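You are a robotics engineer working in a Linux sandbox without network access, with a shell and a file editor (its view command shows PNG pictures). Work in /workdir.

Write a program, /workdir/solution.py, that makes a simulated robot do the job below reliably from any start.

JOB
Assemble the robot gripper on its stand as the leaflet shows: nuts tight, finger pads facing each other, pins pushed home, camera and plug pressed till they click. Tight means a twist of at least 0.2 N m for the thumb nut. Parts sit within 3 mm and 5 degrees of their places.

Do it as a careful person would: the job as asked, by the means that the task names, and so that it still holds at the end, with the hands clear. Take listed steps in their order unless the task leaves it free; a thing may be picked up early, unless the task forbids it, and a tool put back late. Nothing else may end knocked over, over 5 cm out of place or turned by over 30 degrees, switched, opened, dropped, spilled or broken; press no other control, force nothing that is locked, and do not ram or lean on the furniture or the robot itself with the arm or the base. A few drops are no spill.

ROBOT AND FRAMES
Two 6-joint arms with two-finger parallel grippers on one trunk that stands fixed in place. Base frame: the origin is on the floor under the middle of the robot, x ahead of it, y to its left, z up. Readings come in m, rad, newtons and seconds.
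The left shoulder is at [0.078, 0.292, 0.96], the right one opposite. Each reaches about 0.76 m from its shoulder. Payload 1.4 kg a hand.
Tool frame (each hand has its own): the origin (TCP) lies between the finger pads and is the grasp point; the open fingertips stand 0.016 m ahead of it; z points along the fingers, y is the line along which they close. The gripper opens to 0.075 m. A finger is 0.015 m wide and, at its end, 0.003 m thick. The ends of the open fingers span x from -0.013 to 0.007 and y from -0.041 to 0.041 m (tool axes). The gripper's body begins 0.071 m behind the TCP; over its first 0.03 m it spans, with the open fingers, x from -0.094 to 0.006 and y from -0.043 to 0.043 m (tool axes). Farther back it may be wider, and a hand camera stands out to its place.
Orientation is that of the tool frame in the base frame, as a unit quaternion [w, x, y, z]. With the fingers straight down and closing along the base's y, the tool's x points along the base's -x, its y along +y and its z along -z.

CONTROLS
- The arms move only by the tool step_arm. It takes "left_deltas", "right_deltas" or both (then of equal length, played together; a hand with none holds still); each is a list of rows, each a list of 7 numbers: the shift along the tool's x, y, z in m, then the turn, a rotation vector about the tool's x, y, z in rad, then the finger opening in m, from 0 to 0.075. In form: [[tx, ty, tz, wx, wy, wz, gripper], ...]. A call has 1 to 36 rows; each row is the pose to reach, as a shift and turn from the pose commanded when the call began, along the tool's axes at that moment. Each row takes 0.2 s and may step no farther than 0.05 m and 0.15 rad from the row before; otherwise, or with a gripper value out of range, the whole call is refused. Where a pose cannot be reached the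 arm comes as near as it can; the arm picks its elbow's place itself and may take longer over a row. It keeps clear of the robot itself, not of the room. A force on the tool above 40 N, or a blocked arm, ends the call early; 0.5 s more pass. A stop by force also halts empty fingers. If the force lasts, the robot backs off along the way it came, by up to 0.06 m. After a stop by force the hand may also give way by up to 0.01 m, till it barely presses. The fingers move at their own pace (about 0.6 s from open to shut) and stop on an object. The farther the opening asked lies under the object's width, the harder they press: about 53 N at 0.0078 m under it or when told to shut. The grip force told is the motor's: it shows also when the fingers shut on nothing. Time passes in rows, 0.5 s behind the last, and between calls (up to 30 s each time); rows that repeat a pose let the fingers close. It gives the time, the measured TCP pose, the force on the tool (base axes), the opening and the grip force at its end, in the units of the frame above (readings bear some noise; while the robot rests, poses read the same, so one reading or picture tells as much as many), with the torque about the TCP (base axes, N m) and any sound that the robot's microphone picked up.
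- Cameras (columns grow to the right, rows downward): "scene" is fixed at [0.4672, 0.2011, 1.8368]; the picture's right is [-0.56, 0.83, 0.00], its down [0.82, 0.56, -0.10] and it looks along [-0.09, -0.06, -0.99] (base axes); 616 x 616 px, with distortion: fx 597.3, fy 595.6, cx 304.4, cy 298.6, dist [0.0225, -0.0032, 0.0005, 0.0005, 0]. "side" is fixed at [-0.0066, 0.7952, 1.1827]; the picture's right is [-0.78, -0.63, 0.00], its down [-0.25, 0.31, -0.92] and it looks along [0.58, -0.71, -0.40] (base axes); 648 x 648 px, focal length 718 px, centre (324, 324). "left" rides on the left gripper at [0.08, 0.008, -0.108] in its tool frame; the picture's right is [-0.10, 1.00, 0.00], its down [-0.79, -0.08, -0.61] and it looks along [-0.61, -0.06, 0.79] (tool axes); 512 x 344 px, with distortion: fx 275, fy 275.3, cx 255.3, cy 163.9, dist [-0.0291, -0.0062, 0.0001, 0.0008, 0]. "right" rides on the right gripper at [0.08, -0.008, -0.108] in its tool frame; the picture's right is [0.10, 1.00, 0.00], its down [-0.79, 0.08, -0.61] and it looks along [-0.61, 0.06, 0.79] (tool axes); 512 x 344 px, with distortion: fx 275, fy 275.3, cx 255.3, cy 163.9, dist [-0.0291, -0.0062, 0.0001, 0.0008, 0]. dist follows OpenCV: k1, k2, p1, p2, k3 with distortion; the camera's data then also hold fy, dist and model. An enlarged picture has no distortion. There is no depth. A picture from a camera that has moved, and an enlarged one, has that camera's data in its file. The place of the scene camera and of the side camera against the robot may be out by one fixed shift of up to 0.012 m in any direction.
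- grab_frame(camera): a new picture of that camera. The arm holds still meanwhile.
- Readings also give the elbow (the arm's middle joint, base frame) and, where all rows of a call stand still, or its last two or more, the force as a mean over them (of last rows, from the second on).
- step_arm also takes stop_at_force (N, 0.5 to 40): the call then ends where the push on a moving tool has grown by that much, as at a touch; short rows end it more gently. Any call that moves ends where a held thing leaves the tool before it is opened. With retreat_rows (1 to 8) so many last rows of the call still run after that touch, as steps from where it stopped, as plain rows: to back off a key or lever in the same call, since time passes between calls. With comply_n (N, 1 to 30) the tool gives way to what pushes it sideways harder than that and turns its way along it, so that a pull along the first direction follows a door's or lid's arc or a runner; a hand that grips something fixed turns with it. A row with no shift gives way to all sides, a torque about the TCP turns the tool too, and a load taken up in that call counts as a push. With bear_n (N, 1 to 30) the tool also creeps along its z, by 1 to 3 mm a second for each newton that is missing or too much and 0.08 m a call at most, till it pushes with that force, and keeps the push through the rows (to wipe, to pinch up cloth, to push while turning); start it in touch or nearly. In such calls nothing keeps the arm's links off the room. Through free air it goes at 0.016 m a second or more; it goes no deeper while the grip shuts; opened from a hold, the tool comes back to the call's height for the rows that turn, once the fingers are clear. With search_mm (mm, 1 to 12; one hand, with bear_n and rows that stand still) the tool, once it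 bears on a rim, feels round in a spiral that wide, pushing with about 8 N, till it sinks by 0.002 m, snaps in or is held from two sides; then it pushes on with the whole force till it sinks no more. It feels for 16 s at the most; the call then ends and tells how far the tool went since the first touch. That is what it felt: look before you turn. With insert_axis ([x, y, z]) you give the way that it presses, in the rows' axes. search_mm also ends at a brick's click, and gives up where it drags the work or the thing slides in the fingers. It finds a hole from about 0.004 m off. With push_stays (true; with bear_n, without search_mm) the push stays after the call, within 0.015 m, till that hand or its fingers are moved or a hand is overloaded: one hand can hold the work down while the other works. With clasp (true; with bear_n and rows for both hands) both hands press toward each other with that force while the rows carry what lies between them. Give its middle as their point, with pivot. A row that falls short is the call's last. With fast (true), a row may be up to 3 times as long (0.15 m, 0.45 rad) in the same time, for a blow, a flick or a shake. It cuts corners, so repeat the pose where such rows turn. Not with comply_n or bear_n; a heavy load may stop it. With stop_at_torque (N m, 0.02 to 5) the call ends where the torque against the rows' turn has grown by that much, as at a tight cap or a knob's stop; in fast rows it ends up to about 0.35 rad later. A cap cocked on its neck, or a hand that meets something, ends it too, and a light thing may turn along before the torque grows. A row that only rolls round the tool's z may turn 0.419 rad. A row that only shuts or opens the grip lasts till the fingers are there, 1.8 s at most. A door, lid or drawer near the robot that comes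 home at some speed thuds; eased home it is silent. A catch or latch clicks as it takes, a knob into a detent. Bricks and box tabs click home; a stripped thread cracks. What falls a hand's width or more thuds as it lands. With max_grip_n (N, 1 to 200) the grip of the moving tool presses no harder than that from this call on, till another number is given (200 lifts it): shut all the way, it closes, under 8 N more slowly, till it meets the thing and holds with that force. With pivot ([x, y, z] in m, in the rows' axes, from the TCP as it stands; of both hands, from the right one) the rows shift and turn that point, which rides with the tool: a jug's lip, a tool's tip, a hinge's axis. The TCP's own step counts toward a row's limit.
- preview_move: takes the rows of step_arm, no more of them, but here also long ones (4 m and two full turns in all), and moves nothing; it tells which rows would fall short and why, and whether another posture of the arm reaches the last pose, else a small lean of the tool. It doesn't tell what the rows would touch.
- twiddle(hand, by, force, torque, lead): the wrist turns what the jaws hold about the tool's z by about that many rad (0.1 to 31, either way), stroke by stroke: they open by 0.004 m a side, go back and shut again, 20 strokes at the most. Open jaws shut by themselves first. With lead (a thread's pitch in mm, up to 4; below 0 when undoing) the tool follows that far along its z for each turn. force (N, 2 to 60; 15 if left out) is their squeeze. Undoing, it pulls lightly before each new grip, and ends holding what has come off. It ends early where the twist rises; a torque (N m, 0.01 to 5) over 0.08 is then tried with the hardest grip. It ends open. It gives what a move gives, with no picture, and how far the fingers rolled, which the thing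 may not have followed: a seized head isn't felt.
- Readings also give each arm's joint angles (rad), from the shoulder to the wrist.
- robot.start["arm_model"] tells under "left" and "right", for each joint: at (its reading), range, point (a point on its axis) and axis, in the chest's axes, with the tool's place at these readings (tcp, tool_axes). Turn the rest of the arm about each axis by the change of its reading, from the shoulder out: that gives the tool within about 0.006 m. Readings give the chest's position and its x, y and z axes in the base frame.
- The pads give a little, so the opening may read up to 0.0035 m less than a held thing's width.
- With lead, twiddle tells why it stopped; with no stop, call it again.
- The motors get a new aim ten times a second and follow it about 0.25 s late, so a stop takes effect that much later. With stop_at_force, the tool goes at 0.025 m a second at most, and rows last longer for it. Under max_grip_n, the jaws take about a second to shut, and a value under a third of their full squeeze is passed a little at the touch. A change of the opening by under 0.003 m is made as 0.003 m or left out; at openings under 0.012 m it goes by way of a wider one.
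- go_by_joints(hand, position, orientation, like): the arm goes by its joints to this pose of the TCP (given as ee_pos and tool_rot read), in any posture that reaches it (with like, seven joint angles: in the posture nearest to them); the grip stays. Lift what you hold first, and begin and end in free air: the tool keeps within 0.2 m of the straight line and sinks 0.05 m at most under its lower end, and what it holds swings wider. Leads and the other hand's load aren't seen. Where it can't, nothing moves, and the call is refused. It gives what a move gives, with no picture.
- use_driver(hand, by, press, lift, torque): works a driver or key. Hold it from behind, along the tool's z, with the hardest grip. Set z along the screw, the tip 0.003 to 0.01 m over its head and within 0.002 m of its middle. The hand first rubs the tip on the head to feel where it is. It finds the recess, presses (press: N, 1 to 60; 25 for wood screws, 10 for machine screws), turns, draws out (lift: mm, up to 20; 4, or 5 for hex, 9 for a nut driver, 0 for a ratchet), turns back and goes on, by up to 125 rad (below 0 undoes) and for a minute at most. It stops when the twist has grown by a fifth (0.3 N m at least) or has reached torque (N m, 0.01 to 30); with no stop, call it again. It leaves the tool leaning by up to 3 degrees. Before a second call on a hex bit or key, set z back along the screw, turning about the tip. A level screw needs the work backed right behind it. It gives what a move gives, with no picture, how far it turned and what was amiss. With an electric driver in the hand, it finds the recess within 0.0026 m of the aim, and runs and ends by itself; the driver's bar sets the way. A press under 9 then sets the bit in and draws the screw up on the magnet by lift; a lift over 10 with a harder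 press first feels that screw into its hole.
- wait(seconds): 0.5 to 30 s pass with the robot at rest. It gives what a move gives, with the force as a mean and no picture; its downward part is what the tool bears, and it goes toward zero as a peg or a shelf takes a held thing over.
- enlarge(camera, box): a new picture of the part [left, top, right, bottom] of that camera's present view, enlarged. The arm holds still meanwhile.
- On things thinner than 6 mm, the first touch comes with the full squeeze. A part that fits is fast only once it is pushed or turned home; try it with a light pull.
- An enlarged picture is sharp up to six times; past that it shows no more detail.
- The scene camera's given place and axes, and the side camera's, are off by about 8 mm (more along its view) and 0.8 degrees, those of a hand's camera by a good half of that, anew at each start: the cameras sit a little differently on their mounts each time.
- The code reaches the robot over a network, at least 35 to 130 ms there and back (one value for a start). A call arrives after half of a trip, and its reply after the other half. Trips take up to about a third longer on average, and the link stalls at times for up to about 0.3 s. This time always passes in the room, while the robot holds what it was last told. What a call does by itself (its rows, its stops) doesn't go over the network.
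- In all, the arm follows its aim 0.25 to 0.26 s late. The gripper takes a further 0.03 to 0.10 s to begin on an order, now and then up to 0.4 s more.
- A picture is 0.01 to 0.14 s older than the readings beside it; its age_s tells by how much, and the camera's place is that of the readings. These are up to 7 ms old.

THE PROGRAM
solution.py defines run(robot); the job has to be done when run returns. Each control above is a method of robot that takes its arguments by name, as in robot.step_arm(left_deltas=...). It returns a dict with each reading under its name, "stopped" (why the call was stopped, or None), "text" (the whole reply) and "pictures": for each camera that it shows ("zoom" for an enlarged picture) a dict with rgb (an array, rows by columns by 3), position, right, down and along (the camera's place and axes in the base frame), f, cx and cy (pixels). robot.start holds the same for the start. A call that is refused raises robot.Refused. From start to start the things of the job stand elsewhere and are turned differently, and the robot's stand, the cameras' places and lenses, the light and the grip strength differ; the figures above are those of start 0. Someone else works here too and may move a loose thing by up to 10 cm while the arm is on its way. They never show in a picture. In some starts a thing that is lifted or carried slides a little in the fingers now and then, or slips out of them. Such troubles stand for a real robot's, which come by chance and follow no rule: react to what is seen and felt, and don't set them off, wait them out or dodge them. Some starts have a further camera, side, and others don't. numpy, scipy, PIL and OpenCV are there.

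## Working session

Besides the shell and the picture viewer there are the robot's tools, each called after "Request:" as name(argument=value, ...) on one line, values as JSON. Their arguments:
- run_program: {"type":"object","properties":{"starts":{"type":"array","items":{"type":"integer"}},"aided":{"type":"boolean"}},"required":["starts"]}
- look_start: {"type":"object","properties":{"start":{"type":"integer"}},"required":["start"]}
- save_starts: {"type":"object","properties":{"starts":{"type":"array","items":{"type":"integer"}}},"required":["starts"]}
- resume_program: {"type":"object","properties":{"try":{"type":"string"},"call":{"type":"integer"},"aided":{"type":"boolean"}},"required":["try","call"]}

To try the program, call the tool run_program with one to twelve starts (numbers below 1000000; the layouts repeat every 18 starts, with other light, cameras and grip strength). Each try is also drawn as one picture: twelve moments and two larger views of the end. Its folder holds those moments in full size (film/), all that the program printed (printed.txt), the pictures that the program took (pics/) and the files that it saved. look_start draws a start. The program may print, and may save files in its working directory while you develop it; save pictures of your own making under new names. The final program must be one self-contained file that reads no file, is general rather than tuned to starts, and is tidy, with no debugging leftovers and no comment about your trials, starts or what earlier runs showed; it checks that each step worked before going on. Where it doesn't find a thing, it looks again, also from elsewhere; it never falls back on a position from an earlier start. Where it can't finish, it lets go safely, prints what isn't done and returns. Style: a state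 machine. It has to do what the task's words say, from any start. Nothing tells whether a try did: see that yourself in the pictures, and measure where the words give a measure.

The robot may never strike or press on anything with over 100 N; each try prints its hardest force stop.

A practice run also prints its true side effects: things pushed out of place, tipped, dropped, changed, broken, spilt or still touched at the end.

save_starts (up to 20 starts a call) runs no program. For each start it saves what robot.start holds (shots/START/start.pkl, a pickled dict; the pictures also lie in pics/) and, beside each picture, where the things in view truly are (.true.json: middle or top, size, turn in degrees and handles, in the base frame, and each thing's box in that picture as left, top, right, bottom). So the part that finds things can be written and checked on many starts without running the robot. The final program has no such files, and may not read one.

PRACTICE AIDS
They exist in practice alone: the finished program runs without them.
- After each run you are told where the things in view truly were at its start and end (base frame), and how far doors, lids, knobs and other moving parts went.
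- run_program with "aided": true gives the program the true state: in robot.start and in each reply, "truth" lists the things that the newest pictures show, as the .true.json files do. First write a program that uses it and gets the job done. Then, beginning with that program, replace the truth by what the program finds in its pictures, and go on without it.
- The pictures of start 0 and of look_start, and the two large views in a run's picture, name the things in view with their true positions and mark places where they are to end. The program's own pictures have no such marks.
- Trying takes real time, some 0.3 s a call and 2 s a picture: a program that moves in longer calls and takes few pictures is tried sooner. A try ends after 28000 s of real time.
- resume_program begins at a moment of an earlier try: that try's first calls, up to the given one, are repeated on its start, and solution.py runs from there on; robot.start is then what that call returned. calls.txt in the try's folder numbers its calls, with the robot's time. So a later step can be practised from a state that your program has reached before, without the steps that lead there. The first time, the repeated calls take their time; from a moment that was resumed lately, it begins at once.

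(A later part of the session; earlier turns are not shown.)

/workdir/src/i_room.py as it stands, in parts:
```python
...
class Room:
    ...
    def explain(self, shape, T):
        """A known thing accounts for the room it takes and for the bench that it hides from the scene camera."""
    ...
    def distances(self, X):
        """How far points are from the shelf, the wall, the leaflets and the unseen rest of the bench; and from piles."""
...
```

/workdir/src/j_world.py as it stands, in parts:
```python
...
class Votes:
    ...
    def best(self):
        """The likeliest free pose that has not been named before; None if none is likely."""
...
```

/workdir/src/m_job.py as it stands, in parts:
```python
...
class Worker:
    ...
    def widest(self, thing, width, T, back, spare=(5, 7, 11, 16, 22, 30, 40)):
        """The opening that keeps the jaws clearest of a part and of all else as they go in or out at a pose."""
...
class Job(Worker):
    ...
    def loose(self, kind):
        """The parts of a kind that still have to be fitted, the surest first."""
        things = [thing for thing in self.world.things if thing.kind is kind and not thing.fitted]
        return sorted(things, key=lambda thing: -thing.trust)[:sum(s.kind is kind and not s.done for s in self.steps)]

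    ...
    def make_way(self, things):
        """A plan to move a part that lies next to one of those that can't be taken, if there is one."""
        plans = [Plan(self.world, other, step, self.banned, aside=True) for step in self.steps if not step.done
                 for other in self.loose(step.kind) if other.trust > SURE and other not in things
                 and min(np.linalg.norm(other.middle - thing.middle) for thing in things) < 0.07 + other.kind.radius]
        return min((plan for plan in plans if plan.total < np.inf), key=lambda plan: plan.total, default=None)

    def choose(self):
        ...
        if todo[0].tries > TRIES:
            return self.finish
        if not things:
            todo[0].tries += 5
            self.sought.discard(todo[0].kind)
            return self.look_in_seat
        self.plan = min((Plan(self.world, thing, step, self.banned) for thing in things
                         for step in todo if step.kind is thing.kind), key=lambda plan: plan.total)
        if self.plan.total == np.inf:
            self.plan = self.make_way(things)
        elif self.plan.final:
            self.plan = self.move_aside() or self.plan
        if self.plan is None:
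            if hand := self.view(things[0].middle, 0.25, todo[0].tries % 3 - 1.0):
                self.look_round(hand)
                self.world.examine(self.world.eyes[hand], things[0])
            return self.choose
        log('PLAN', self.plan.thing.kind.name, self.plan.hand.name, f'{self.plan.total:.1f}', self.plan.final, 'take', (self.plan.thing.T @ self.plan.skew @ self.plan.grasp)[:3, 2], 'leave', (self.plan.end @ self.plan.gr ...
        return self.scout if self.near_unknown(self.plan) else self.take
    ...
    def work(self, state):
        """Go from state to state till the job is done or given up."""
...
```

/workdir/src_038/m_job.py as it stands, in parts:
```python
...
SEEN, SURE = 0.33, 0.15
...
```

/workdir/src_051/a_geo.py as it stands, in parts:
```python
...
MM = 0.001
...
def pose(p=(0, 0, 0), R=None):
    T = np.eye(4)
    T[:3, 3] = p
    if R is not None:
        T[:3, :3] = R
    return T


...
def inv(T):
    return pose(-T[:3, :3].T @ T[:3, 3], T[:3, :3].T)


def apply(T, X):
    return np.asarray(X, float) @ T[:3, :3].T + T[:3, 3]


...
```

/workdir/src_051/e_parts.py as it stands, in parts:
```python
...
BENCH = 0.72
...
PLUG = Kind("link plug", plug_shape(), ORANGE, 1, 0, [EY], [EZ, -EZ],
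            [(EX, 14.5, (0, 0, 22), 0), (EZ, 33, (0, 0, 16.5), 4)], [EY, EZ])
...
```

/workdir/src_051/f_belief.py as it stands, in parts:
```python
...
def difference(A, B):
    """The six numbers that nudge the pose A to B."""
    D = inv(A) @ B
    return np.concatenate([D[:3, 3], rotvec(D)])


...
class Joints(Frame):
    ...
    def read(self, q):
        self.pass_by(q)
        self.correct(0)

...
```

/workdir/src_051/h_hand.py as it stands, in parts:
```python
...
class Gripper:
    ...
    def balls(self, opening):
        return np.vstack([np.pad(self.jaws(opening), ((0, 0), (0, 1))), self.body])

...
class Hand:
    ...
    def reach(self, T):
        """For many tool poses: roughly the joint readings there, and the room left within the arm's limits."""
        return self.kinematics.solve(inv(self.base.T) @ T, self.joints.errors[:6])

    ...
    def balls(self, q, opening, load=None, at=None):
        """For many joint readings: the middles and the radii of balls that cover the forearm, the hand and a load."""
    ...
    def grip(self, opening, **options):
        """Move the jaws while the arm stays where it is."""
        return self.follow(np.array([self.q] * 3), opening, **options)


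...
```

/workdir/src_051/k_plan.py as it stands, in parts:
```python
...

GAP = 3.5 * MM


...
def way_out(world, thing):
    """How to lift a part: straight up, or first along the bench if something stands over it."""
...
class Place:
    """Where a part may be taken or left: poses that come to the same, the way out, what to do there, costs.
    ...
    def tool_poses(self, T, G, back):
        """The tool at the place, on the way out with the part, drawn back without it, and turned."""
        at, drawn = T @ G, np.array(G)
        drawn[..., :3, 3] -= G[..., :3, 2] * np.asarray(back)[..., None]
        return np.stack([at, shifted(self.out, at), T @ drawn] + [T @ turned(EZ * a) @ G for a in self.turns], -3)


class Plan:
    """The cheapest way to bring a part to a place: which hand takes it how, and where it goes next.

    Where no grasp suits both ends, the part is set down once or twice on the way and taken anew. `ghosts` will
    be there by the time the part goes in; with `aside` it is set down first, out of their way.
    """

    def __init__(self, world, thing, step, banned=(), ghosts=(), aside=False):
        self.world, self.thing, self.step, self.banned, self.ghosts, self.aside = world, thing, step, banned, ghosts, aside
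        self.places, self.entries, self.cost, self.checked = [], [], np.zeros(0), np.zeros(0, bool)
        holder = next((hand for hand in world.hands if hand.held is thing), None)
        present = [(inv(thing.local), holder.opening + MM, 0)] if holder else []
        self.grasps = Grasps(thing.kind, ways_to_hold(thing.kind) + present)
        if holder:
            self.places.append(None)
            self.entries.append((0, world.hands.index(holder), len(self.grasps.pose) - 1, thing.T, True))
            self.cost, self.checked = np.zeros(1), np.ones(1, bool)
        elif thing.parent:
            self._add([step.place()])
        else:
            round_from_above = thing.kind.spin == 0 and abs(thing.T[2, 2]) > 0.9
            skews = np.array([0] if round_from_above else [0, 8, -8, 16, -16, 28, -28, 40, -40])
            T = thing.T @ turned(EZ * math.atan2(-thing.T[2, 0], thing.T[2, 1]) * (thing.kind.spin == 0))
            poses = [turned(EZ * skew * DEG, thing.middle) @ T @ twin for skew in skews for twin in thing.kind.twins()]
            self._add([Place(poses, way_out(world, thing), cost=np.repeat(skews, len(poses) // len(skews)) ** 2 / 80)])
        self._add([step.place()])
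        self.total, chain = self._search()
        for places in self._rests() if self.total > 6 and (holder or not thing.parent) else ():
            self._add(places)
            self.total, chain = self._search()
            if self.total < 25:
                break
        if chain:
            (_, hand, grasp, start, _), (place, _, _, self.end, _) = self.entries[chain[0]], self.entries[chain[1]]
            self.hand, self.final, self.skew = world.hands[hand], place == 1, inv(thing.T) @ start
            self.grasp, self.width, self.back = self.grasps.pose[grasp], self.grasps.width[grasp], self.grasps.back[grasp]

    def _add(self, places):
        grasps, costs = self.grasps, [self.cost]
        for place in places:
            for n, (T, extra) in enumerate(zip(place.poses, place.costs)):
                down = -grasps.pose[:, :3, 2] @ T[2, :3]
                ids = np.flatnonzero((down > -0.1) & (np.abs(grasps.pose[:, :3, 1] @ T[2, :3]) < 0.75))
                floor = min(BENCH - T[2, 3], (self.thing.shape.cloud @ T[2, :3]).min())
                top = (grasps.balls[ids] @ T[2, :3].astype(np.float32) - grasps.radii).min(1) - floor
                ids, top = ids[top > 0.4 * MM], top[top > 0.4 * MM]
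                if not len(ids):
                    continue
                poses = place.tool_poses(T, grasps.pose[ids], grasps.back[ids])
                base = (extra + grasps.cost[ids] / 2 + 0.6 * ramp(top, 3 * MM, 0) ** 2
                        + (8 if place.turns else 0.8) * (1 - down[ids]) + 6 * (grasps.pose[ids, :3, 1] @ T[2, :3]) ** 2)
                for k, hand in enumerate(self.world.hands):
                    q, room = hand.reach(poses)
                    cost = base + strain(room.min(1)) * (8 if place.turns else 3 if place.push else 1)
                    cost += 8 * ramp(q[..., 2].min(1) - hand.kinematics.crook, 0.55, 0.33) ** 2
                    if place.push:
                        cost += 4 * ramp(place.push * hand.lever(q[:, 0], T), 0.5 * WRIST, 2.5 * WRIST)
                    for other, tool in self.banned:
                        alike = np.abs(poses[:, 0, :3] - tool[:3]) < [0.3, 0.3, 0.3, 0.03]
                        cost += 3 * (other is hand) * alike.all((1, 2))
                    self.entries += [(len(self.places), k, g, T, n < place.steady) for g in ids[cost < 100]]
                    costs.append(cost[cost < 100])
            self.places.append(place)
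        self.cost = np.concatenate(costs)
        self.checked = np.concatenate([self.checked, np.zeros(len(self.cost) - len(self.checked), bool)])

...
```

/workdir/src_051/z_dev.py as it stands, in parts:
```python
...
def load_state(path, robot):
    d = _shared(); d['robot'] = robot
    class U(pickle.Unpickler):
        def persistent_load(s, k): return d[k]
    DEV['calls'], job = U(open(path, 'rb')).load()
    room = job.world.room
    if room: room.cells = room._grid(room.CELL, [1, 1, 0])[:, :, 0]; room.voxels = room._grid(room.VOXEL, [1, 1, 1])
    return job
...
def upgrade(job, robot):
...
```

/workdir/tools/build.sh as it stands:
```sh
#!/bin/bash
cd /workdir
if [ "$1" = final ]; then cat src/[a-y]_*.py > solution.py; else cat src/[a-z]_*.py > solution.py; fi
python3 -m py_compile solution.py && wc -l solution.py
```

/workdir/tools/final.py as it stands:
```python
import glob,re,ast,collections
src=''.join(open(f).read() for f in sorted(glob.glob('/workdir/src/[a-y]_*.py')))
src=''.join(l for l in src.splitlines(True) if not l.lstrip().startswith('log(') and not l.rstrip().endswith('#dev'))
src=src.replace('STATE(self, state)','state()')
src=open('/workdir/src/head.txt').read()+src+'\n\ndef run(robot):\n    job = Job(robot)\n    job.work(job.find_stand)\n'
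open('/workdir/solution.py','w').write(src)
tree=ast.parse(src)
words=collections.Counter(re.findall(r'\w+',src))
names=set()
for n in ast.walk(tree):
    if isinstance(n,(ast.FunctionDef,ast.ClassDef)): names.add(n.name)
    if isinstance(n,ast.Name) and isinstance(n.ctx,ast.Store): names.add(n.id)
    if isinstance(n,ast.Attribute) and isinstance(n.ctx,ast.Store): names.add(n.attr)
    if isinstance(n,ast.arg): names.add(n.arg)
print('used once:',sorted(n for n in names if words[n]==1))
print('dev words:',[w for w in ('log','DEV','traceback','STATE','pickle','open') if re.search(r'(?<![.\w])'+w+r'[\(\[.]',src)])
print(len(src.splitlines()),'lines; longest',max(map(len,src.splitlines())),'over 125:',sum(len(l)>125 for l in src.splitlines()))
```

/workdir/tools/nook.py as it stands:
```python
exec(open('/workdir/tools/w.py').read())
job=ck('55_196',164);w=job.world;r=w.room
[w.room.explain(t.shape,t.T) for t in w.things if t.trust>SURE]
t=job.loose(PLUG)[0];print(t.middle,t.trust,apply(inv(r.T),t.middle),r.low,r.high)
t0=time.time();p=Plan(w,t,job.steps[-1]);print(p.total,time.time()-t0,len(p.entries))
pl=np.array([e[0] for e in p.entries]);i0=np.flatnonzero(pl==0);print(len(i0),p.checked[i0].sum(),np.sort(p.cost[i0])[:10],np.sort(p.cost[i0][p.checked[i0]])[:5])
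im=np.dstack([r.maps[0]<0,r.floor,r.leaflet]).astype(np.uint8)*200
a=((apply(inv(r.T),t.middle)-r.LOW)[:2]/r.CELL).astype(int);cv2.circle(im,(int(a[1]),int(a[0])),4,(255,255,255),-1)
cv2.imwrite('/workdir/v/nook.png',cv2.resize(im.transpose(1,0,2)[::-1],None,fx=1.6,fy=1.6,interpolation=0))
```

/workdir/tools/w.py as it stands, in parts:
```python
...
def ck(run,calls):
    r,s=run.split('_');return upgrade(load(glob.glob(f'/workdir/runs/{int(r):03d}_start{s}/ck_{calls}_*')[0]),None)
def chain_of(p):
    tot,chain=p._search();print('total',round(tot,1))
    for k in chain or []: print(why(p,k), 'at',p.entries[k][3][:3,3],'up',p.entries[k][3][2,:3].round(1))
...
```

View /workdir/v/nook.png

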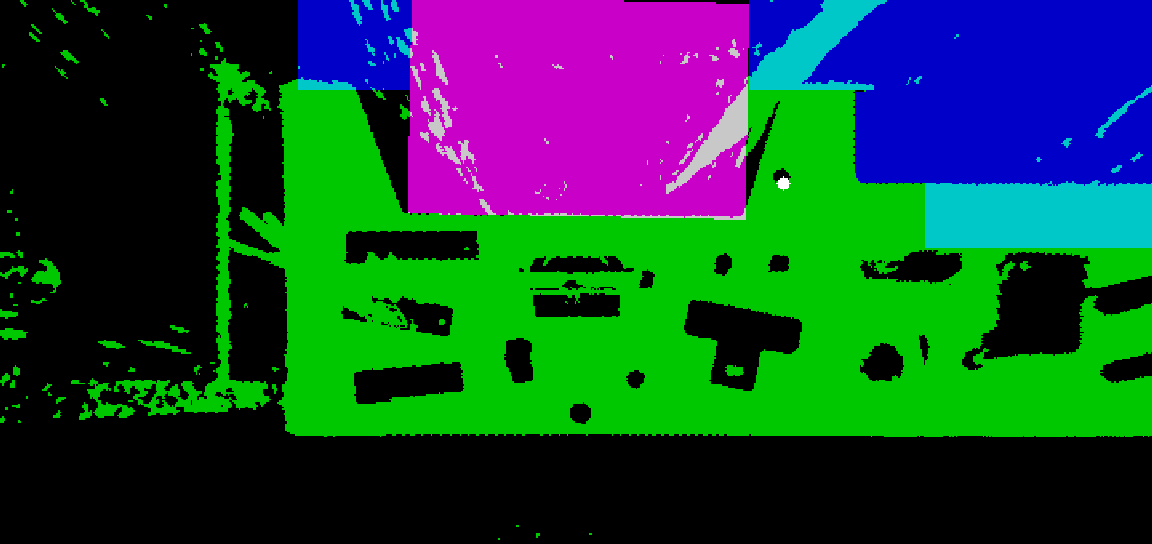

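```bash
cd /workdir; export OMP_NUM_THREADS=1; grep -n "def why" -A16 tools/dev.py; cat >> tools/nook.py <<'E'
chain_of(p); best(p,0,4)
ids=i0[np.argsort(p.cost[i0])]
for k in ids[[0,20,60,120]]:
    place,hand,g,T,_=p.entries[k];h=w.hands[hand];op=p.grasps.width[g]+2*GAP
    poses=p.places[0].tool_poses(T,p.grasps.pose[g],p.grasps.back[g]);q,room=h.reach(poses)
    X,rad=h.balls(q,op,at=poses);F=X.reshape(-1,3);R=np.tile(rad,len(X));hard,piles=r.distances(F)
    U=apply(inv(r.T),F)
    print(round(p.cost[k],1),'z',poses[0][:3,2],'x',poses[0][:3,0],'room',room,'hard',(hard-R).min().round(3),U[(hard-R).argmin()],'piles',(piles-R).min().round(3),U[(piles-R).argmin()])
E
timeout 200 python3 tools/nook.py; sed -n 1,36p src/l_steps.py
```

```text
62:def why(p,k):
63-    place,hand,grasp,T=p.entries[k][:4];w=p.world;h=w.hands[hand];g=p.grasps
64-    poses=p.places[place].tool_poses(T,g.pose[grasp],g.back[grasp]);q,room=h.reach(poses)
65-    X,r=h.balls(q,g.width[grasp]+2*GAP,at=poses);c=w.clearance(X,r,p.thing)
66-    flat=X.reshape(-1,3);R=np.tile(r,len(X));who=[((t.shape.distance(apply(inv(t.T),flat))-R).min(),t.kind.name) for t in w.things if t is not p.thing]+[((w.room.distances(flat)[0]-R).min(),'room')]
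67-    return f'   pl{place} {h.name} cost {p.cost[k]:.1f} g {g.cost[grasp]:.1f} z {poses[0,:3,2].round(2)} room {room.min():.2f} hard {c[0].min()*1e3:.1f} {min(who)[1]} pile {c[1].min()*1e3:.1f} top {c[2].min()*1e3:.1f}'
68:def why_all(p):
69-    for pl in (0,1):
70-        ids=np.array([k for k,e in enumerate(p.entries) if e[0]==pl],int)
71-        if len(ids):
72-            un=ids[~p.checked[ids]]
73-            for k in range(0,len(un),50): p._check(un[k:k+50])
74-            print('  n',len(ids),'ok',(p.cost[ids]<20).sum(),why(p,ids[p.cost[ids].argmin()]))
75-        else: print('  none',pl)
[ 0.672 -0.305  0.727] 0.27975168367627623 [0.259 0.13  0.007] [-0.367 -0.183] [0.443 0.255]
52.40538891077911 15.76550817489624 358575
298 298 [41.752 41.754 41.754 41.761 41.761 41.771 41.771 41.786 41.786 41.8  ] [41.752 41.754 41.754 41.761 41.761]
total 52.4
   pl0 right cost 41.8 g 5.1 z [ 0.57  0.04 -0.82] room 0.26 hard -1.0 room pile 1.1 top 1.0 at [ 0.673 -0.321  0.727] up [ 0.7 -0.7  0. ]
   pl4 right cost 4.5 g 5.1 z [ 0.    0.09 -1.  ] room 0.58 hard 15.2 thumb nut pile 52.9 top 3.4 at [ 0.461 -0.164  0.727] up [ 0.3 -1.   0. ]
   pl4 right cost 3.0 g 1.1 z [ 0.64 -0.01 -0.77] room 0.53 hard 17.7 thumb nut pile 122.2 top 1.1 at [ 0.461 -0.164  0.727] up [0. 1. 0.]
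   pl1 right cost 3.2 g 1.1 z [ 0.53 -0.55 -0.64] room 0.25 hard 38.0 wrist camera pile 141.0 top 70.1 at [ 0.489 -0.058  0.802] up [-0.  0.  1.]
 place 0 298
   pl0 right cost 41.8 g 5.1 z [ 0.57  0.04 -0.82] room 0.26 hard -1.0 room pile 1.1 top 1.0
   pl0 right cost 41.8 g 5.1 z [ 0.57  0.04 -0.82] room 0.26 hard -1.0 room pile 1.1 top 1.0
   pl0 right cost 41.8 g 5.1 z [ 0.57  0.04 -0.82] room 0.26 hard -1.0 room pile 1.1 top 1.0
   pl0 right cost 41.8 g 5.1 z [ 0.57  0.04 -0.82] room 0.26 hard -1.0 room pile 1.1 top 1.0
41.8 z [ 0.573  0.035 -0.819] x [-0.819 -0.031 -0.574] room [0.263 0.258 0.328] hard -0.001 [0.214 0.153 0.13 ] piles 0.001 [0.264 0.012 0.176]
55.1 z [ 0.642  0.038 -0.766] x [-0.766 -0.028 -0.643] room [0.353 0.352 0.416] hard -0.001 [0.215 0.143 0.131] piles -0.013 [0.265 0.004 0.229]
1035.3 z [ 0.461 -0.341 -0.819] x [-0.647  0.502 -0.574] room [0.147 0.138 0.211] hard -0.028 [0.184 0.123 0.084] piles 0.036 [0.225 0.02  0.182]
1036.0 z [ 0.457 -0.452 -0.766] x [-0.533  0.55  -0.643] room [0.171 0.166 0.227] hard -0.035 [0.179 0.128 0.079] piles 0.051 [0.208 0.037 0.237]


# ---------------------------------------------------------------- the leaflet

THREAD, PITCH, TIGHT = 6.2 * MM, 1 * MM, 0.3


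class Step:
    """One part of the leaflet: its seat on a host (mm), how deep it goes in along its own z, and how hard (N).

    It is home when it is seen to stand out by less than `slack` (mm). `turns` are the ends of a stroke that screws
    it on; `clicks` counts the joints that have clicked once it is in.
    """

    def __init__(self, kind, host, at, depth, push, R=None, slack=1.5, turns=(), clicks=0):
        self.kind, self.host, self.seat = kind, host, pose(np.array(at) * MM, R)
        self.depth, self.lead, self.push, self.slack = depth * MM, min(depth / 3, 5) * MM, push, slack * MM
        self.turns, self.clicks = turns, clicks
        self.thing, self.out, self.tight, self.home, self.tries = None, self.depth, False, False, 0

    @property
    def done(self):
        return self.thing is not None and self.thing.fitted

    def goal(self, out=0.0):
        return (self.host.thing.T if self.host.done else self.host.goal()) @ self.seat @ pose(EZ * out)

    def place(self):
        poses = [self.goal() @ twin for twin in self.kind.twins()]
        return Place(poses, poses[0][:3, 2] * (self.depth + 8 * MM), self.turns, self.push)


def leaflet():
    stand = Step(STAND, None, (0, 0, 0), 0, 0)
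    spacer = Step(SPACER, stand, (0, 0, 41.8), 42, 8, slack=3)
    bracket = Step(BRACKET, stand, (0, 0, 53.8), 30, 8, slack=3)
```

```bash
cd /workdir; export OMP_NUM_THREADS=1; cp -r src src_054; tail -2 runs/055_start196/log.txt | cut -c1-80; python3 - <<'E'
exec(open('tools/ed.py').read())
f='src/k_plan.py'
s=open(f).read()
def rep(a,b):
    global s
    assert s.count(a)==1,a
    s=s.replace(a,b)
rep('''    be there by the time the part goes in; with `aside` it is set down first, out of their way.
    """

    def __init__(self, world, thing, step, banned=(), ghosts=(), aside=False):''','''    be there by the time the part goes in; with `aside` it is set down first, out of their way. With `slide` the
    hand stands off to one side, and the jaws push the part to their middle as they shut.
    """

    def __init__(self, world, thing, step, banned=(), ghosts=(), aside=False, slide=False):''')
rep('''            self._add([Place(poses, way_out(world, thing), cost=np.repeat(skews, len(poses) // len(skews)) ** 2 / 80)])
''','''            costs = np.repeat(skews, len(poses) // len(skews)) ** 2 / 80
            if slide:
                slid = [(U @ pose(grip[0] * way), cost + 3) for U, cost in zip(poses, costs) for grip in thing.kind.grips
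                        for way in (SLIDE, -SLIDE) if abs(U[2, :3] @ grip[0]) < 0.05]
                poses, costs = zip(*slid or [(poses[0], 1e3)])
            self._add([Place(poses, way_out(world, thing), cost=costs)], slide)
''')
rep("GAP = 3.5 * MM\n","GAP, SLIDE = 3.5 * MM, 10 * MM\n")
rep("    def _add(self, places):","    def _add(self, places, slide=False):")
rep('''                floor = min(BENCH - T[2, 3]''','''                if slide:
                    way = apply(inv(T), self.thing.middle) - self.thing.kind.middle
                    ids = ids[np.abs(grasps.pose[ids, :3, 1] @ way) > 0.95 * SLIDE]
                floor = min(BENCH - T[2, 3]''')
open(f,'w').write(s)
f='src/m_job.py'
s=open(f).read()
rep('''        if self.plan.total == np.inf:
            self.plan = self.make_way(things)
''','''        if self.plan.total > 40:
            slid = [Plan(self.world, thing, self.plan.step, self.banned, slide=True) for thing in things]
            self.plan = min([self.plan, *slid], key=lambda plan: plan.total)
        if self.plan.total == np.inf:
            self.plan = self.make_way(things)
''')
open(f,'w').write(s)
E
sed -n '/    def take(self)/,/    def bring/p' src/m_job.py; tools/build.sh; cat > tools/nook2.py <<'E'
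exec(open('/workdir/tools/w.py').read())
job=ck('55_196',164);w=job.world;r=w.room
[w.room.explain(t.shape,t.T) for t in w.things if t.trust>SURE]
t=job.loose(PLUG)[0]
t0=time.time();p=Plan(w,t,job.steps[-1],slide=True);print(p.total,time.time()-t0,len(p.entries));chain_of(p);best(p,0,3)
print('skew',difference(t.T,t.T@p.skew)*[1e3,1e3,1e3,57,57,57],'mid',apply(t.T@p.skew,t.kind.middle)-t.middle,'width',p.width,'open',job.widest(t,p.width,t.T@p.skew@p.grasp,p.back))
E
timeout 200 python3 tools/nook2.py
```

```text
[164|148]   fit#77 right plug11 sup 0.66 like 0.78 shown 106 sur 1 z5.9 d [-0.2 
[164|148] STATE choose
    def take(self):
        """Go to the part, make sure that it still lies as planned, grip it and lift it."""
        world, plan, hand, thing = self.world, self.plan, self.plan.hand, self.plan.thing
        eye, expected = world.eyes[hand], thing.T

        def behind(back):
            return thing.T @ plan.skew @ plan.grasp @ pose(-EZ * back)

        opening = self.widest(thing, plan.width, behind(0), plan.back)
        self.travel(hand, hand.readings_for(behind(self.farthest(hand, behind(0), plan.back, 0.05, opening))), opening)
        world.take_bearings(eye)
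        world.watch_jaws(hand)
        self.look(hand, *self.neighbours(thing))
        merit = world.examine(eye, thing)
        if merit < SEEN:
            return self.lose(thing)
        thing.align(expected)
        if apart(expected, thing.T) > 7 * MM:
            return self.choose
        hand.go(behind(plan.back - 5 * MM))
        if not self.servo(hand, lambda: behind(plan.back - 5 * MM), [thing], 2.5 * MM, least=0.2):
            return self.back_off
        self.taken_from = thing.T @ plan.skew
        if not self.grasp(hand, thing, plan.grasp, plan.width, plan.skew):
            return self.back_off
        out = plan.places[0].out
        hand.go(shifted(out * [1, 1, 0.11], hand.tool.T), shifted(out, hand.tool.T), step=0.008)
        return self.carry

    def back_off(self):
        """Leave a part alone that could not be gripped, and avoid that grasp from now on."""
        plan, hand, thing = self.plan, self.plan.hand, self.plan.thing
        self.banned.append((hand, thing.T @ plan.skew @ plan.grasp))
        back = self.farthest(hand, hand.tool.T, 0.02, 0.05, hand.asked)
        hand.go(hand.tool.T @ pose(-EZ * back), step=0.01)
        thing.loosen(at_rest(thing.kind, thing.T, 2, 3))
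        merit = self.world.examine(self.world.eyes[hand], thing)
        return self.lose(thing) if merit < SEEN else self.choose

    def carry(self):
        """See how the part sits in the jaws, and plan anew if that is not as planned."""
        plan, hand, thing = self.plan, self.plan.hand, self.plan.thing
        self.world.examine(self.world.eyes[hand], thing)
        if apart(inv(thing.local), plan.grasp) > 5 * MM:
            plan = Plan(self.world, thing, plan.step, self.banned, plan.ghosts, plan.aside)
            if plan.total == np.inf:
                return self.put_back
            self.plan = plan
        return self.bring if plan.final else self.set_down

    def put_back(self):
        """Set the part down on a free place, or else where it was taken, and avoid this grasp from now on."""
        plan = self.plan
        self.banned.append((plan.hand, self.taken_from @ plan.grasp))
        self.plan = Plan(self.world, plan.thing, plan.step, self.banned, aside=True)
        if self.plan.total == np.inf:
            self.plan, plan.end = plan, self.taken_from
        return self.set_down

    def set_down(self):
        """Set the part down on the bench, and see how it has come to rest."""
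        plan, hand, thing = self.plan, self.plan.hand, self.plan.thing

        def over(height):
            return shifted(EZ * height, plan.end) @ inv(thing.local)

        self.travel(hand, hand.readings_for(over(0.03)))
        self.recheck(hand)
        self.look(hand, *self.neighbours(thing))
        with contextlib.suppress(HeldBack):
            self.servo(hand, lambda: over(4 * MM), [thing], 1.5 * MM, 0.02)
            hand.go(over(0), step=0.002, push=hand.pushing(-2 * EZ, thing.middle))
        log('down', off(plan.end, thing.T))
        T = shifted((thing.middle - apply(plan.end, thing.kind.middle)) * [1, 1, 0], plan.end)
        self.let_go(hand, plan.back)
        self.world.lay(thing, T)
        merit = self.world.examine(self.world.eyes[hand], thing)
        return self.lose(thing) if merit < SEEN else self.choose

    # ---- fitting a part

    def tool_for(self, out, aside=pose()):
        """The tool's pose that holds the part so far out of its seat."""
        return self.plan.step.goal(out) @ aside @ inv(self.plan.thing.local)

    def push(self, force):
        """The wrench that pushes the part into its seat with a force."""
        return self.plan.hand.pushing(-force * self.plan.step.goal()[:3, 2], self.plan.thing.T[:3, 3])

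    def offset(self):
        """Where the part is in the frame of its seat."""
        return difference(self.plan.step.goal(), self.plan.thing.T)

    def clicked(self):
        return 0 < self.plan.step.clicks <= sum(hand.clicks for hand in self.world.hands)

    def bring(self):
3065 solution.py
47.272138175080194 15.88863205909729 358853
total 47.3
   pl0 right cost 36.6 g 5.1 z [ 0.5   0.03 -0.87] room 0.12 hard 7.0 room pile -5.6 top 1.1 at [ 0.673 -0.331  0.727] up [-0.9  0.5  0. ]
   pl4 right cost 4.5 g 5.1 z [-0.  0. -1.] room 0.56 hard 12.2 thumb nut pile 61.7 top 3.9 at [ 0.461 -0.164  0.727] up [-0.5  0.9  0. ]
   pl4 right cost 3.0 g 1.1 z [ 0.64 -0.01 -0.77] room 0.53 hard 17.7 thumb nut pile 122.2 top 1.1 at [ 0.461 -0.164  0.727] up [0. 1. 0.]
   pl1 right cost 3.2 g 1.1 z [ 0.53 -0.55 -0.64] room 0.25 hard 38.0 wrist camera pile 141.0 top 70.1 at [ 0.489 -0.058  0.802] up [-0.  0.  1.]
 place 0 576
   pl0 right cost 36.6 g 5.1 z [ 0.5   0.03 -0.87] room 0.12 hard 7.0 room pile -5.6 top 1.1
   pl0 right cost 36.6 g 5.1 z [ 0.5   0.03 -0.87] room 0.12 hard 7.0 room pile -5.6 top 1.1
   pl0 right cost 36.7 g 5.1 z [ 0.5   0.03 -0.87] room 0.12 hard 7.0 room pile -5.6 top 1.1
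skew [-16.984  -0.073  -3.764 -20.794  36.001 -56.71 ] mid [ 0.001 -0.01  -0.   ] width 0.033 open 0.055
```

```bash
cd /workdir; cat > exp.py <<'E'
job=upgrade(load_state('/workdir/runs/055_start196/ck_164_choose.pkl',robot),robot)
job.steps=[job.steps[0],job.steps[-1]]
def until(j,s):
    if s.__name__=='choose' and DEV.get('down'): return True
    if s.__name__=='set_down': DEV['down']=True
    return s.__name__=='bring' or time.time()-DEV['t0']>330
DEV['until']=until
job.work(job.choose)
E
tools/build.sh
```

```text
3065 solution.py
```

Request:
resume_program(try="055_start196", call=164)

```text
start 196: the program ran to its end; ended at 161 s after 89 calls; force stops 0; side effects: none; picture: runs/056_start196/film.png
truly, at the start (base frame, m): spacer plate middle [0.417, 0.162, 0.726], turned -85.0 degrees; camera bracket middle [0.46, -0.239, 0.725], turned -101.0 degrees; gripper body middle [0.503, 0.18, 0.753], turned -100.0 degrees; padded finger middle [0.55, 0.045, 0.754], turned 149.0 degrees; lock pin middle [0.555, -0.127, 0.727], turned -96.0 degrees; padded finger middle [0.555, 0.282, 0.754], turned -23.0 degrees; lock pin middle [0.576, -0.221, 0.727], turned -96.0 degrees; thumb nut middle [0.382, -0.046, 0.733], turned 111.0 degrees; thumb nut middle [0.421, -0.112, 0.733], turned -126.0 degrees; wrist camera middle [0.443, 0.029, 0.736], turned 5.0 degrees; link plug middle [0.665, -0.298, 0.727], turned 51.0 degrees; stem middle [0.43, -0.485, 0.744], turned -90.0 degrees; shock cradle middle [0.44, -0.405, 0.74], turned -90.0 degrees; water bottle middle [0.53, 0.55, 0.95], turned -90.0 degrees; pop shield middle [0.55, -0.459, 0.812], turned -90.0 degrees; cast foot middle [0.508, -0.59, 0.735], turned -90.0 degrees
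truly, at the end (base frame, m): spacer plate middle [0.417, 0.162, 0.726], turned -85.0 degrees; camera bracket middle [0.46, -0.239, 0.725], turned -101.0 degrees; gripper body middle [0.503, 0.18, 0.753], turned -100.0 degrees; padded finger middle [0.55, 0.045, 0.754], turned 149.0 degrees; lock pin middle [0.555, -0.127, 0.727], turned -96.0 degrees; padded finger middle [0.555, 0.282, 0.754], turned -23.0 degrees; lock pin middle [0.576, -0.221, 0.727], turned -96.0 degrees; thumb nut middle [0.382, -0.046, 0.733], turned 111.0 degrees; thumb nut middle [0.421, -0.112, 0.733], turned -126.0 degrees; wrist camera middle [0.443, 0.029, 0.736], turned 5.0 degrees; link plug middle [0.415, -0.032, 0.727], turned 30.0 degrees; leaflet middle [0.68, -0.036, 0.867], turned -91.0 degrees; shock cradle middle [0.44, -0.405, 0.74], turned -90.0 degrees; battery middle [0.55, -0.393, 0.749], turned -90.0 degrees; water bottle middle [0.53, 0.55, 0.95], turned -90.0 degrees
Not done: the link plug is not fitted.
```

```bash
cd /workdir; cp solution_054.py solution.py; d=$(ls -td runs/*/ | head -1); echo $d; grep -v "fit#.*\(jaws\|stand\|nut\|pin\|bracket\|body\|plate\|finger\|camera\)\|route" $d/log.txt | cut -c1-200 | tail -70
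```

```text
runs/056_start196/
[177|104]    mv r 6 [-163.8   50.6   71.5  -13.6   -9.8  -28.4   75. ]  F [-1.6, 0.0, 0.0] M [0.0, 0.06, 0.02] o 75.0 0.0  
[179|105]   fit#14 right plug11 sup 0.57 like 0.75 shown 118 sur 1 z5.8 d [-0.2  0.4  0.4 -0.3 -0.2 -0. ] sd 2.9 0.9
[180|106]    mv r 3 [-3.9 34.3  4.1  7.5 -0.4 13.3 75. ]  F [-4.4, -1.3, -0.4] M [0.05, 0.03, 0.04] o 75.0 0.0  
[182|107]   fit#15 right plug11 sup 0.62 like 0.79 shown 108 sur 2 z5.8 d [ 0.   0.6  1.1 -0.2 -0.2 -0.1] sd 2.0 0.9
[183|109]    mv r 7 [-37.4 -94.9   5.6 -22.3   0.4 -39.2  75. ]  F [6.9, -0.4, 1.4] M [-0.01, 0.06, -0.08] o 75.0 0.1  
[188|112]   fit#19 right plug11 sup 0.57 like 0.65 shown 116 sur 2 z5.8 d [-0.   0.3 -0.4  0.1 -0.4 -0. ] sd 0.8 0.8
[188|113] STATE choose
[192|117]   fit#23 scene tray4 sup 0.69 like 1.00 shown 832 sur 2 z5.9 d [-0.1  0.1 -0.7  0.  -0.1  0.1] sd 0.5 0.2
[195|120]   fit#27 scene holder8 sup 0.74 like 1.00 shown 207 sur 0 z5.9 d [-0.  -0.  -0.1  0.  -0.  -0. ] sd 0.6 0.5
[197|121]   fit#30 scene plug11 sup 0.69 like 0.71 shown 99 sur 0 z5.9 d [ 0.1  0.   0.   0.1 -0.3  0. ] sd 0.7 0.7
[199|160] PLAN link plug right 37.2 False take [ 0.573  0.017 -0.819] leave [ 0.001  0.087 -0.996] [ 0.461 -0.164  0.727]
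[199|160] STATE take
[200|174]    mv r 6 [  9.8  -8.8 173.2   6.6  -5.   11.6  63. ]  F [-5.2, -0.5, 1.8] M [-0.01, 0.11, 0.08] o 63.0 0.0  
[204|176] examine link plug 0.60 sur 0 0.63 [ 0.2 -0.1  0.4  0.5 -1.2 -0. ]
[204|176]   fit#35 right plug11 sup 0.67 like 0.82 shown 118 sur 0 z4.1 d [ 0.  -0.1 -0.  -0.  -0.   0. ] sd 1.2 0.8
[205|176]    mv r 3 [ 0.8 -2.4 51.8  0.2 -0.1  0.1 63. ]  F [-6.5, 0.6, 0.9] M [-0.02, -0.04, 0.04] o 63.0 0.2  
[206|177]   fit#36 right plug11 sup 0.65 like 0.80 shown 116 sur 1 z5.4 d [ 0.3 -0.6  0.4 -0.2  0.1  0.1] sd 1.2 0.7
[206|177] servo [-0.2  0.7  0.5  0.  -0.1  0.1]
[207|177]    mv r 3 [ 0.1  0.3 16.8  0.1 -0.1  0.1 63. ]  F [-3.0, 0.0, 1.4] M [-0.02, -0.02, 0.03] o 63.0 0.0  
[208|178]   fit#37 right plug11 sup 0.63 like 0.68 shown 118 sur 1 z5.1 d [-0.1 -0.1 -0.  -0.1 -0.1  0. ] sd 0.9 0.7
[208|178] servo [ 0.7 -1.   3.4 -0.   0.1  0.1]
[209|178]    mv r 1 [ 0.  -4.4  2.8 -0.   0.   0.3 63. ]  F [-1.8, 0.2, 0.3] M [0.01, -0.05, 0.0] o 63.0 0.0  
[210|179]   fit#38 right plug11 sup 0.54 like 0.72 shown 117 sur 4 z5.2 d [-0.4 -0.1 -0.1 -0.  -0.1  0.1] sd 0.7 0.7
[210|179] servo [ 0.7 -0.3 -0.   0.   0.1  0.1]
[211|179]    mv r 3 [ 0.  -0.1  0.   0.  -0.  -0.1  0. ]  F [-0.51, -0.04, 0.29] M [0.0, 0.06, 0.05] o 12.5 51.8  
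[212|180]    mv r 3 [-1.5  0.1 -0.7 -0.  -0.2 -0.  63. ]  F [2.49, 0.4, 1.78] M [-0.1, -0.01, -0.04] o 62.6 0.1  
[212|180] STATE back_off
[213|181]    mv r 7 [ -3.4   1.9 -72.1   0.1  -0.6  -0.1  63. ]  F [8.2, 0.3, -1.3] M [0.0, 0.04, -0.08] o 62.6 0.1  
[214|182] examine link plug 0.09 sur 1 0.60 [ 17.5   0.9  -9.2   0.2 -49.5  -0.4]
[215|182]   fit#39 right plug11 sup 0.70 like 0.85 shown 116 sur 0 z1.9 d [-0.   0.7  1.  -0.4  0.1  0. ] sd 21.3 5.1
[215|183] STATE choose
[219|187]   fit#43 scene tray4 sup 0.69 like 1.00 shown 832 sur 1 z5.9 d [-0.1  0.1 -0.5  0.  -0.1  0.1] sd 0.5 0.2
[222|188]   fit#47 scene holder8 sup 0.71 like 1.00 shown 172 sur 0 z5.9 d [-0.  -0.  -0.1  0.  -0.   0. ] sd 0.5 0.5
[225|194] PLAN link plug right 13.3 False take [ 0.503  0.011 -0.864] leave [ 0.243 -0.437 -0.866] [ 0.419 -0.019  0.727]
[225|194] STATE take
[226|195]    mv r 1 [  0.8   4.6 -12.8   0.5   5.7  -1.   44.5]  F [-1.6, 0.6, -0.7] M [0.06, -0.09, 0.0] o 44.6 0.1  
[230|197] examine link plug 0.57 sur 5 0.57 [ 0.   0.2 -0.2  0.1  0.  -0. ]
[230|197]   fit#54 right plug11 sup 0.61 like 0.88 shown 116 sur 5 z3.7 d [ 0.7 -0.3 -0.5 -0.1  0.1  0. ] sd 1.2 1.0
[231|198]    mv r 3 [ 4.3  2.5 54.1 -1.   0.6  0.4 44.5]  F [-7.9, 0.0, 1.9] M [-0.05, -0.01, -0.01] o 44.6 0.2  
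[232|198]   fit#55 right plug11 sup 0.71 like 0.90 shown 117 sur 2 z4.6 d [ 0.1 -0.3 -0.8 -0.1 -0.2 -0. ] sd 1.1 0.8
[232|198] servo [-1.6 -1.1  0.4  0.4 -0.5  0.2]
[233|199]    mv r 4 [-1.4 -3.2 24.6  0.7 -0.5  0.1 44.5]  F [-9.6, -0.1, 2.3] M [-0.03, -0.1, 0.05] o 44.6 0.1  
[234|200]   fit#56 right plug11 sup 0.62 like 0.57 shown 117 sur 0 z4.3 d [ 0.1 -0.5 -0.5 -0.  -0.2  0. ] sd 1.0 0.7
[234|200] servo [ 0.9 -1.2  2.9  0.3  0.   0.2]
[235|200]    mv r 1 [-1.1 -5.2  2.7  0.4 -0.3  0.4 44.5]  F [-10.2, -0.2, 2.2] M [0.01, -0.09, -0.03] o 44.6 0.0  
[236|200]    mv r 1 [ 2.2  4.1  0.3 -0.1  0.5 -0.5 44.5]  F [-1.1, 0.6, -0.2] M [0.06, 0.01, 0.06] o 44.6 0.2  
[237|201]    mv r 1 [ 0.7 -2.4  0.5 -0.4 -0.1  0.1 44.5]  F [-2.8, 0.3, -0.3] M [0.0, 0.03, -0.06] o 44.6 0.0  
[238|201]   fit#57 right plug11 sup 0.58 like 0.51 shown 117 sur 4 z4.4 d [-0.3  0.1  0.3  0.1  0.   0.1] sd 0.8 0.7
[238|201] servo [-0.8 -0.2 -0.4 -0.  -0.2 -0.1]
[239|203]    mv r 3 [-0.7  0.  -0.6  0.   0.   0.   0. ]  F [-5.28, -0.06, 0.21] M [0.02, -0.05, 0.02] o 13.4 52.1  
[240|205]    mv r 5 [-24.3   3.1 -34.7  -0.   -0.9  -0.1   0. ]  F [-5.6, -0.9, -2.2] M [0.01, -0.08, 0.04] o 13.4 51.9  
[240|205] STATE carry
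[241|205] examine link plug 0.32 sur 0 0.35 [ 0.   1.2 -1.   3.2 -0.1  0. ]
[241|205]   fit#58 right plug11 sup 0.49 like 0.41 shown 77 sur 0 z2.9 d [-0.1  0.   0.3  0.7  0.  -0. ] sd 1.9 1.6
[241|205] STATE set_down
[242|211]    mv r 15 [218.2 276.5 -99.4  33.1   0.3  54.3   0. ]  F [-3.1, -2.2, 0.9] M [0.09, 0.0, 0.05] o 13.4 51.4  
[243|212] examine link plug 0.48 sur 0 0.47 [-0.   0.5 -0.7  0.4  0.1 -0. ]
[243|212]   fit#59 right plug11 sup 0.68 like 0.49 shown 79 sur 0 z2.9 d [ 0.1 -0.1  0.1 -0.  -0.1  0. ] sd 1.9 1.7
[246|215]   fit#62 right plug11 sup 0.69 like 0.56 shown 79 sur 0 z4.2 d [ 0.  0. -0. -0. -0.  0.] sd 1.0 1.1
[246|215] servo [14.2  0.6 24.2  0.1  0.2 -0.1]
[247|216]    mv r 2 [12.6  1.  25.  -0.1  0.6 -0.1  0. ]  F [0.1, 0.4, 0.6] M [-0.06, 0.03, -0.04] o 13.4 52.1  
[248|216]   fit#63 right plug11 sup 0.66 like 0.59 shown 79 sur 0 z4.3 d [ 0.  -0.1  0.1 -0.1 -0.   0. ] sd 0.8 0.9
[248|216] servo [-0.   0.1 -0.3  0.1  0.1  0.1]
[249|218]    mv r 2 [ 6.5 -2.9  6.7  0.5  0.4 -0.1  0. ]  F [-2.1, -1.1, 2.0] M [0.05, 0.06, 0.01] o 13.4 52.2  
[249|218] down [-0.9 -1.2 -1.   0.2  0.2 -0. ]
[250|218]    mv r 3 [-2.4  2.8 -4.4 -0.7 -0.1  0.2 25.4]  F [-1.22, -1.17, 0.23] M [0.01, 0.01, 0.0] o 25.4 0.0  
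[251|220]    mv r 5 [  0.4   2.7 -39.7  -0.5   0.3   0.1  25.4]  F [1.4, 0.7, -0.9] M [-0.01, -0.1, 0.01] o 25.4 0.1  
[252|220] examine link plug 0.60 sur 0 0.60 [ 0.   0.1 -0.1  0.  -0.  -0. ]
[253|221]   fit#64 right plug11 sup 0.63 like 0.87 shown 116 sur 0 z1.5 d [-0.4  0.  -0.3 -0.1  0.3  0. ] sd 21.3 5.1
[253|221] STATE choose
```

```bash
cd /workdir; python3 tools/final.py; cp solution.py solution_057.py; diff solution_054.py solution.py; grep -c "log(\|exp.py\|pickle" solution.py; python3 -m pyflakes solution.py 2>&1 | head; python3 -c "import solution; print('ok')"
```

```text
used once: ['run']
dev words: []
2948 lines; longest 127 over 125: 1
1833c1833
< GAP = 3.5 * MM
---
> GAP, SLIDE = 3.5 * MM, 10 * MM
1981c1981,1982
<     be there by the time the part goes in; with `aside` it is set down first, out of their way.
---
>     be there by the time the part goes in; with `aside` it is set down first, out of their way. With `slide` the
>     hand stands off to one side, and the jaws push the part to their middle as they shut.
1984c1985
<     def __init__(self, world, thing, step, banned=(), ghosts=(), aside=False):
---
>     def __init__(self, world, thing, step, banned=(), ghosts=(), aside=False, slide=False):
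2001c2002,2007
<             self._add([Place(poses, way_out(world, thing), cost=np.repeat(skews, len(poses) // len(skews)) ** 2 / 80)])
---
>             costs = np.repeat(skews, len(poses) // len(skews)) ** 2 / 80
>             if slide:
>                 slid = [(U @ pose(grip[0] * way), cost + 3) for U, cost in zip(poses, costs) for grip in thing.kind.grips
>                         for way in (SLIDE, -SLIDE) if abs(U[2, :3] @ grip[0]) < 0.05]
>                 poses, costs = zip(*slid or [(poses[0], 1e3)])
>             self._add([Place(poses, way_out(world, thing), cost=costs)], slide)
2014c2020
<     def _add(self, places):
---
>     def _add(self, places, slide=False):
2019a2026,2028
>                 if slide:
>                     way = apply(inv(T), self.thing.middle) - self.thing.kind.middle
>                     ids = ids[np.abs(grasps.pose[ids, :3, 1] @ way) > 0.95 * SLIDE]
2546a2556,2558
>         if self.plan.total > 40:
>             slid = [Plan(self.world, thing, self.plan.step, self.banned, slide=True) for thing in things]
>             self.plan = min([self.plan, *slid], key=lambda plan: plan.total)
2
python3.13: No module named pyflakes
ok
```

```bash
cd /workdir; grep -n "log(\|exp.py\|pickle" solution.py
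```

```text
359:    logs = np.log(rgb + 6)
431:            logs = np.log(small + 15)
```

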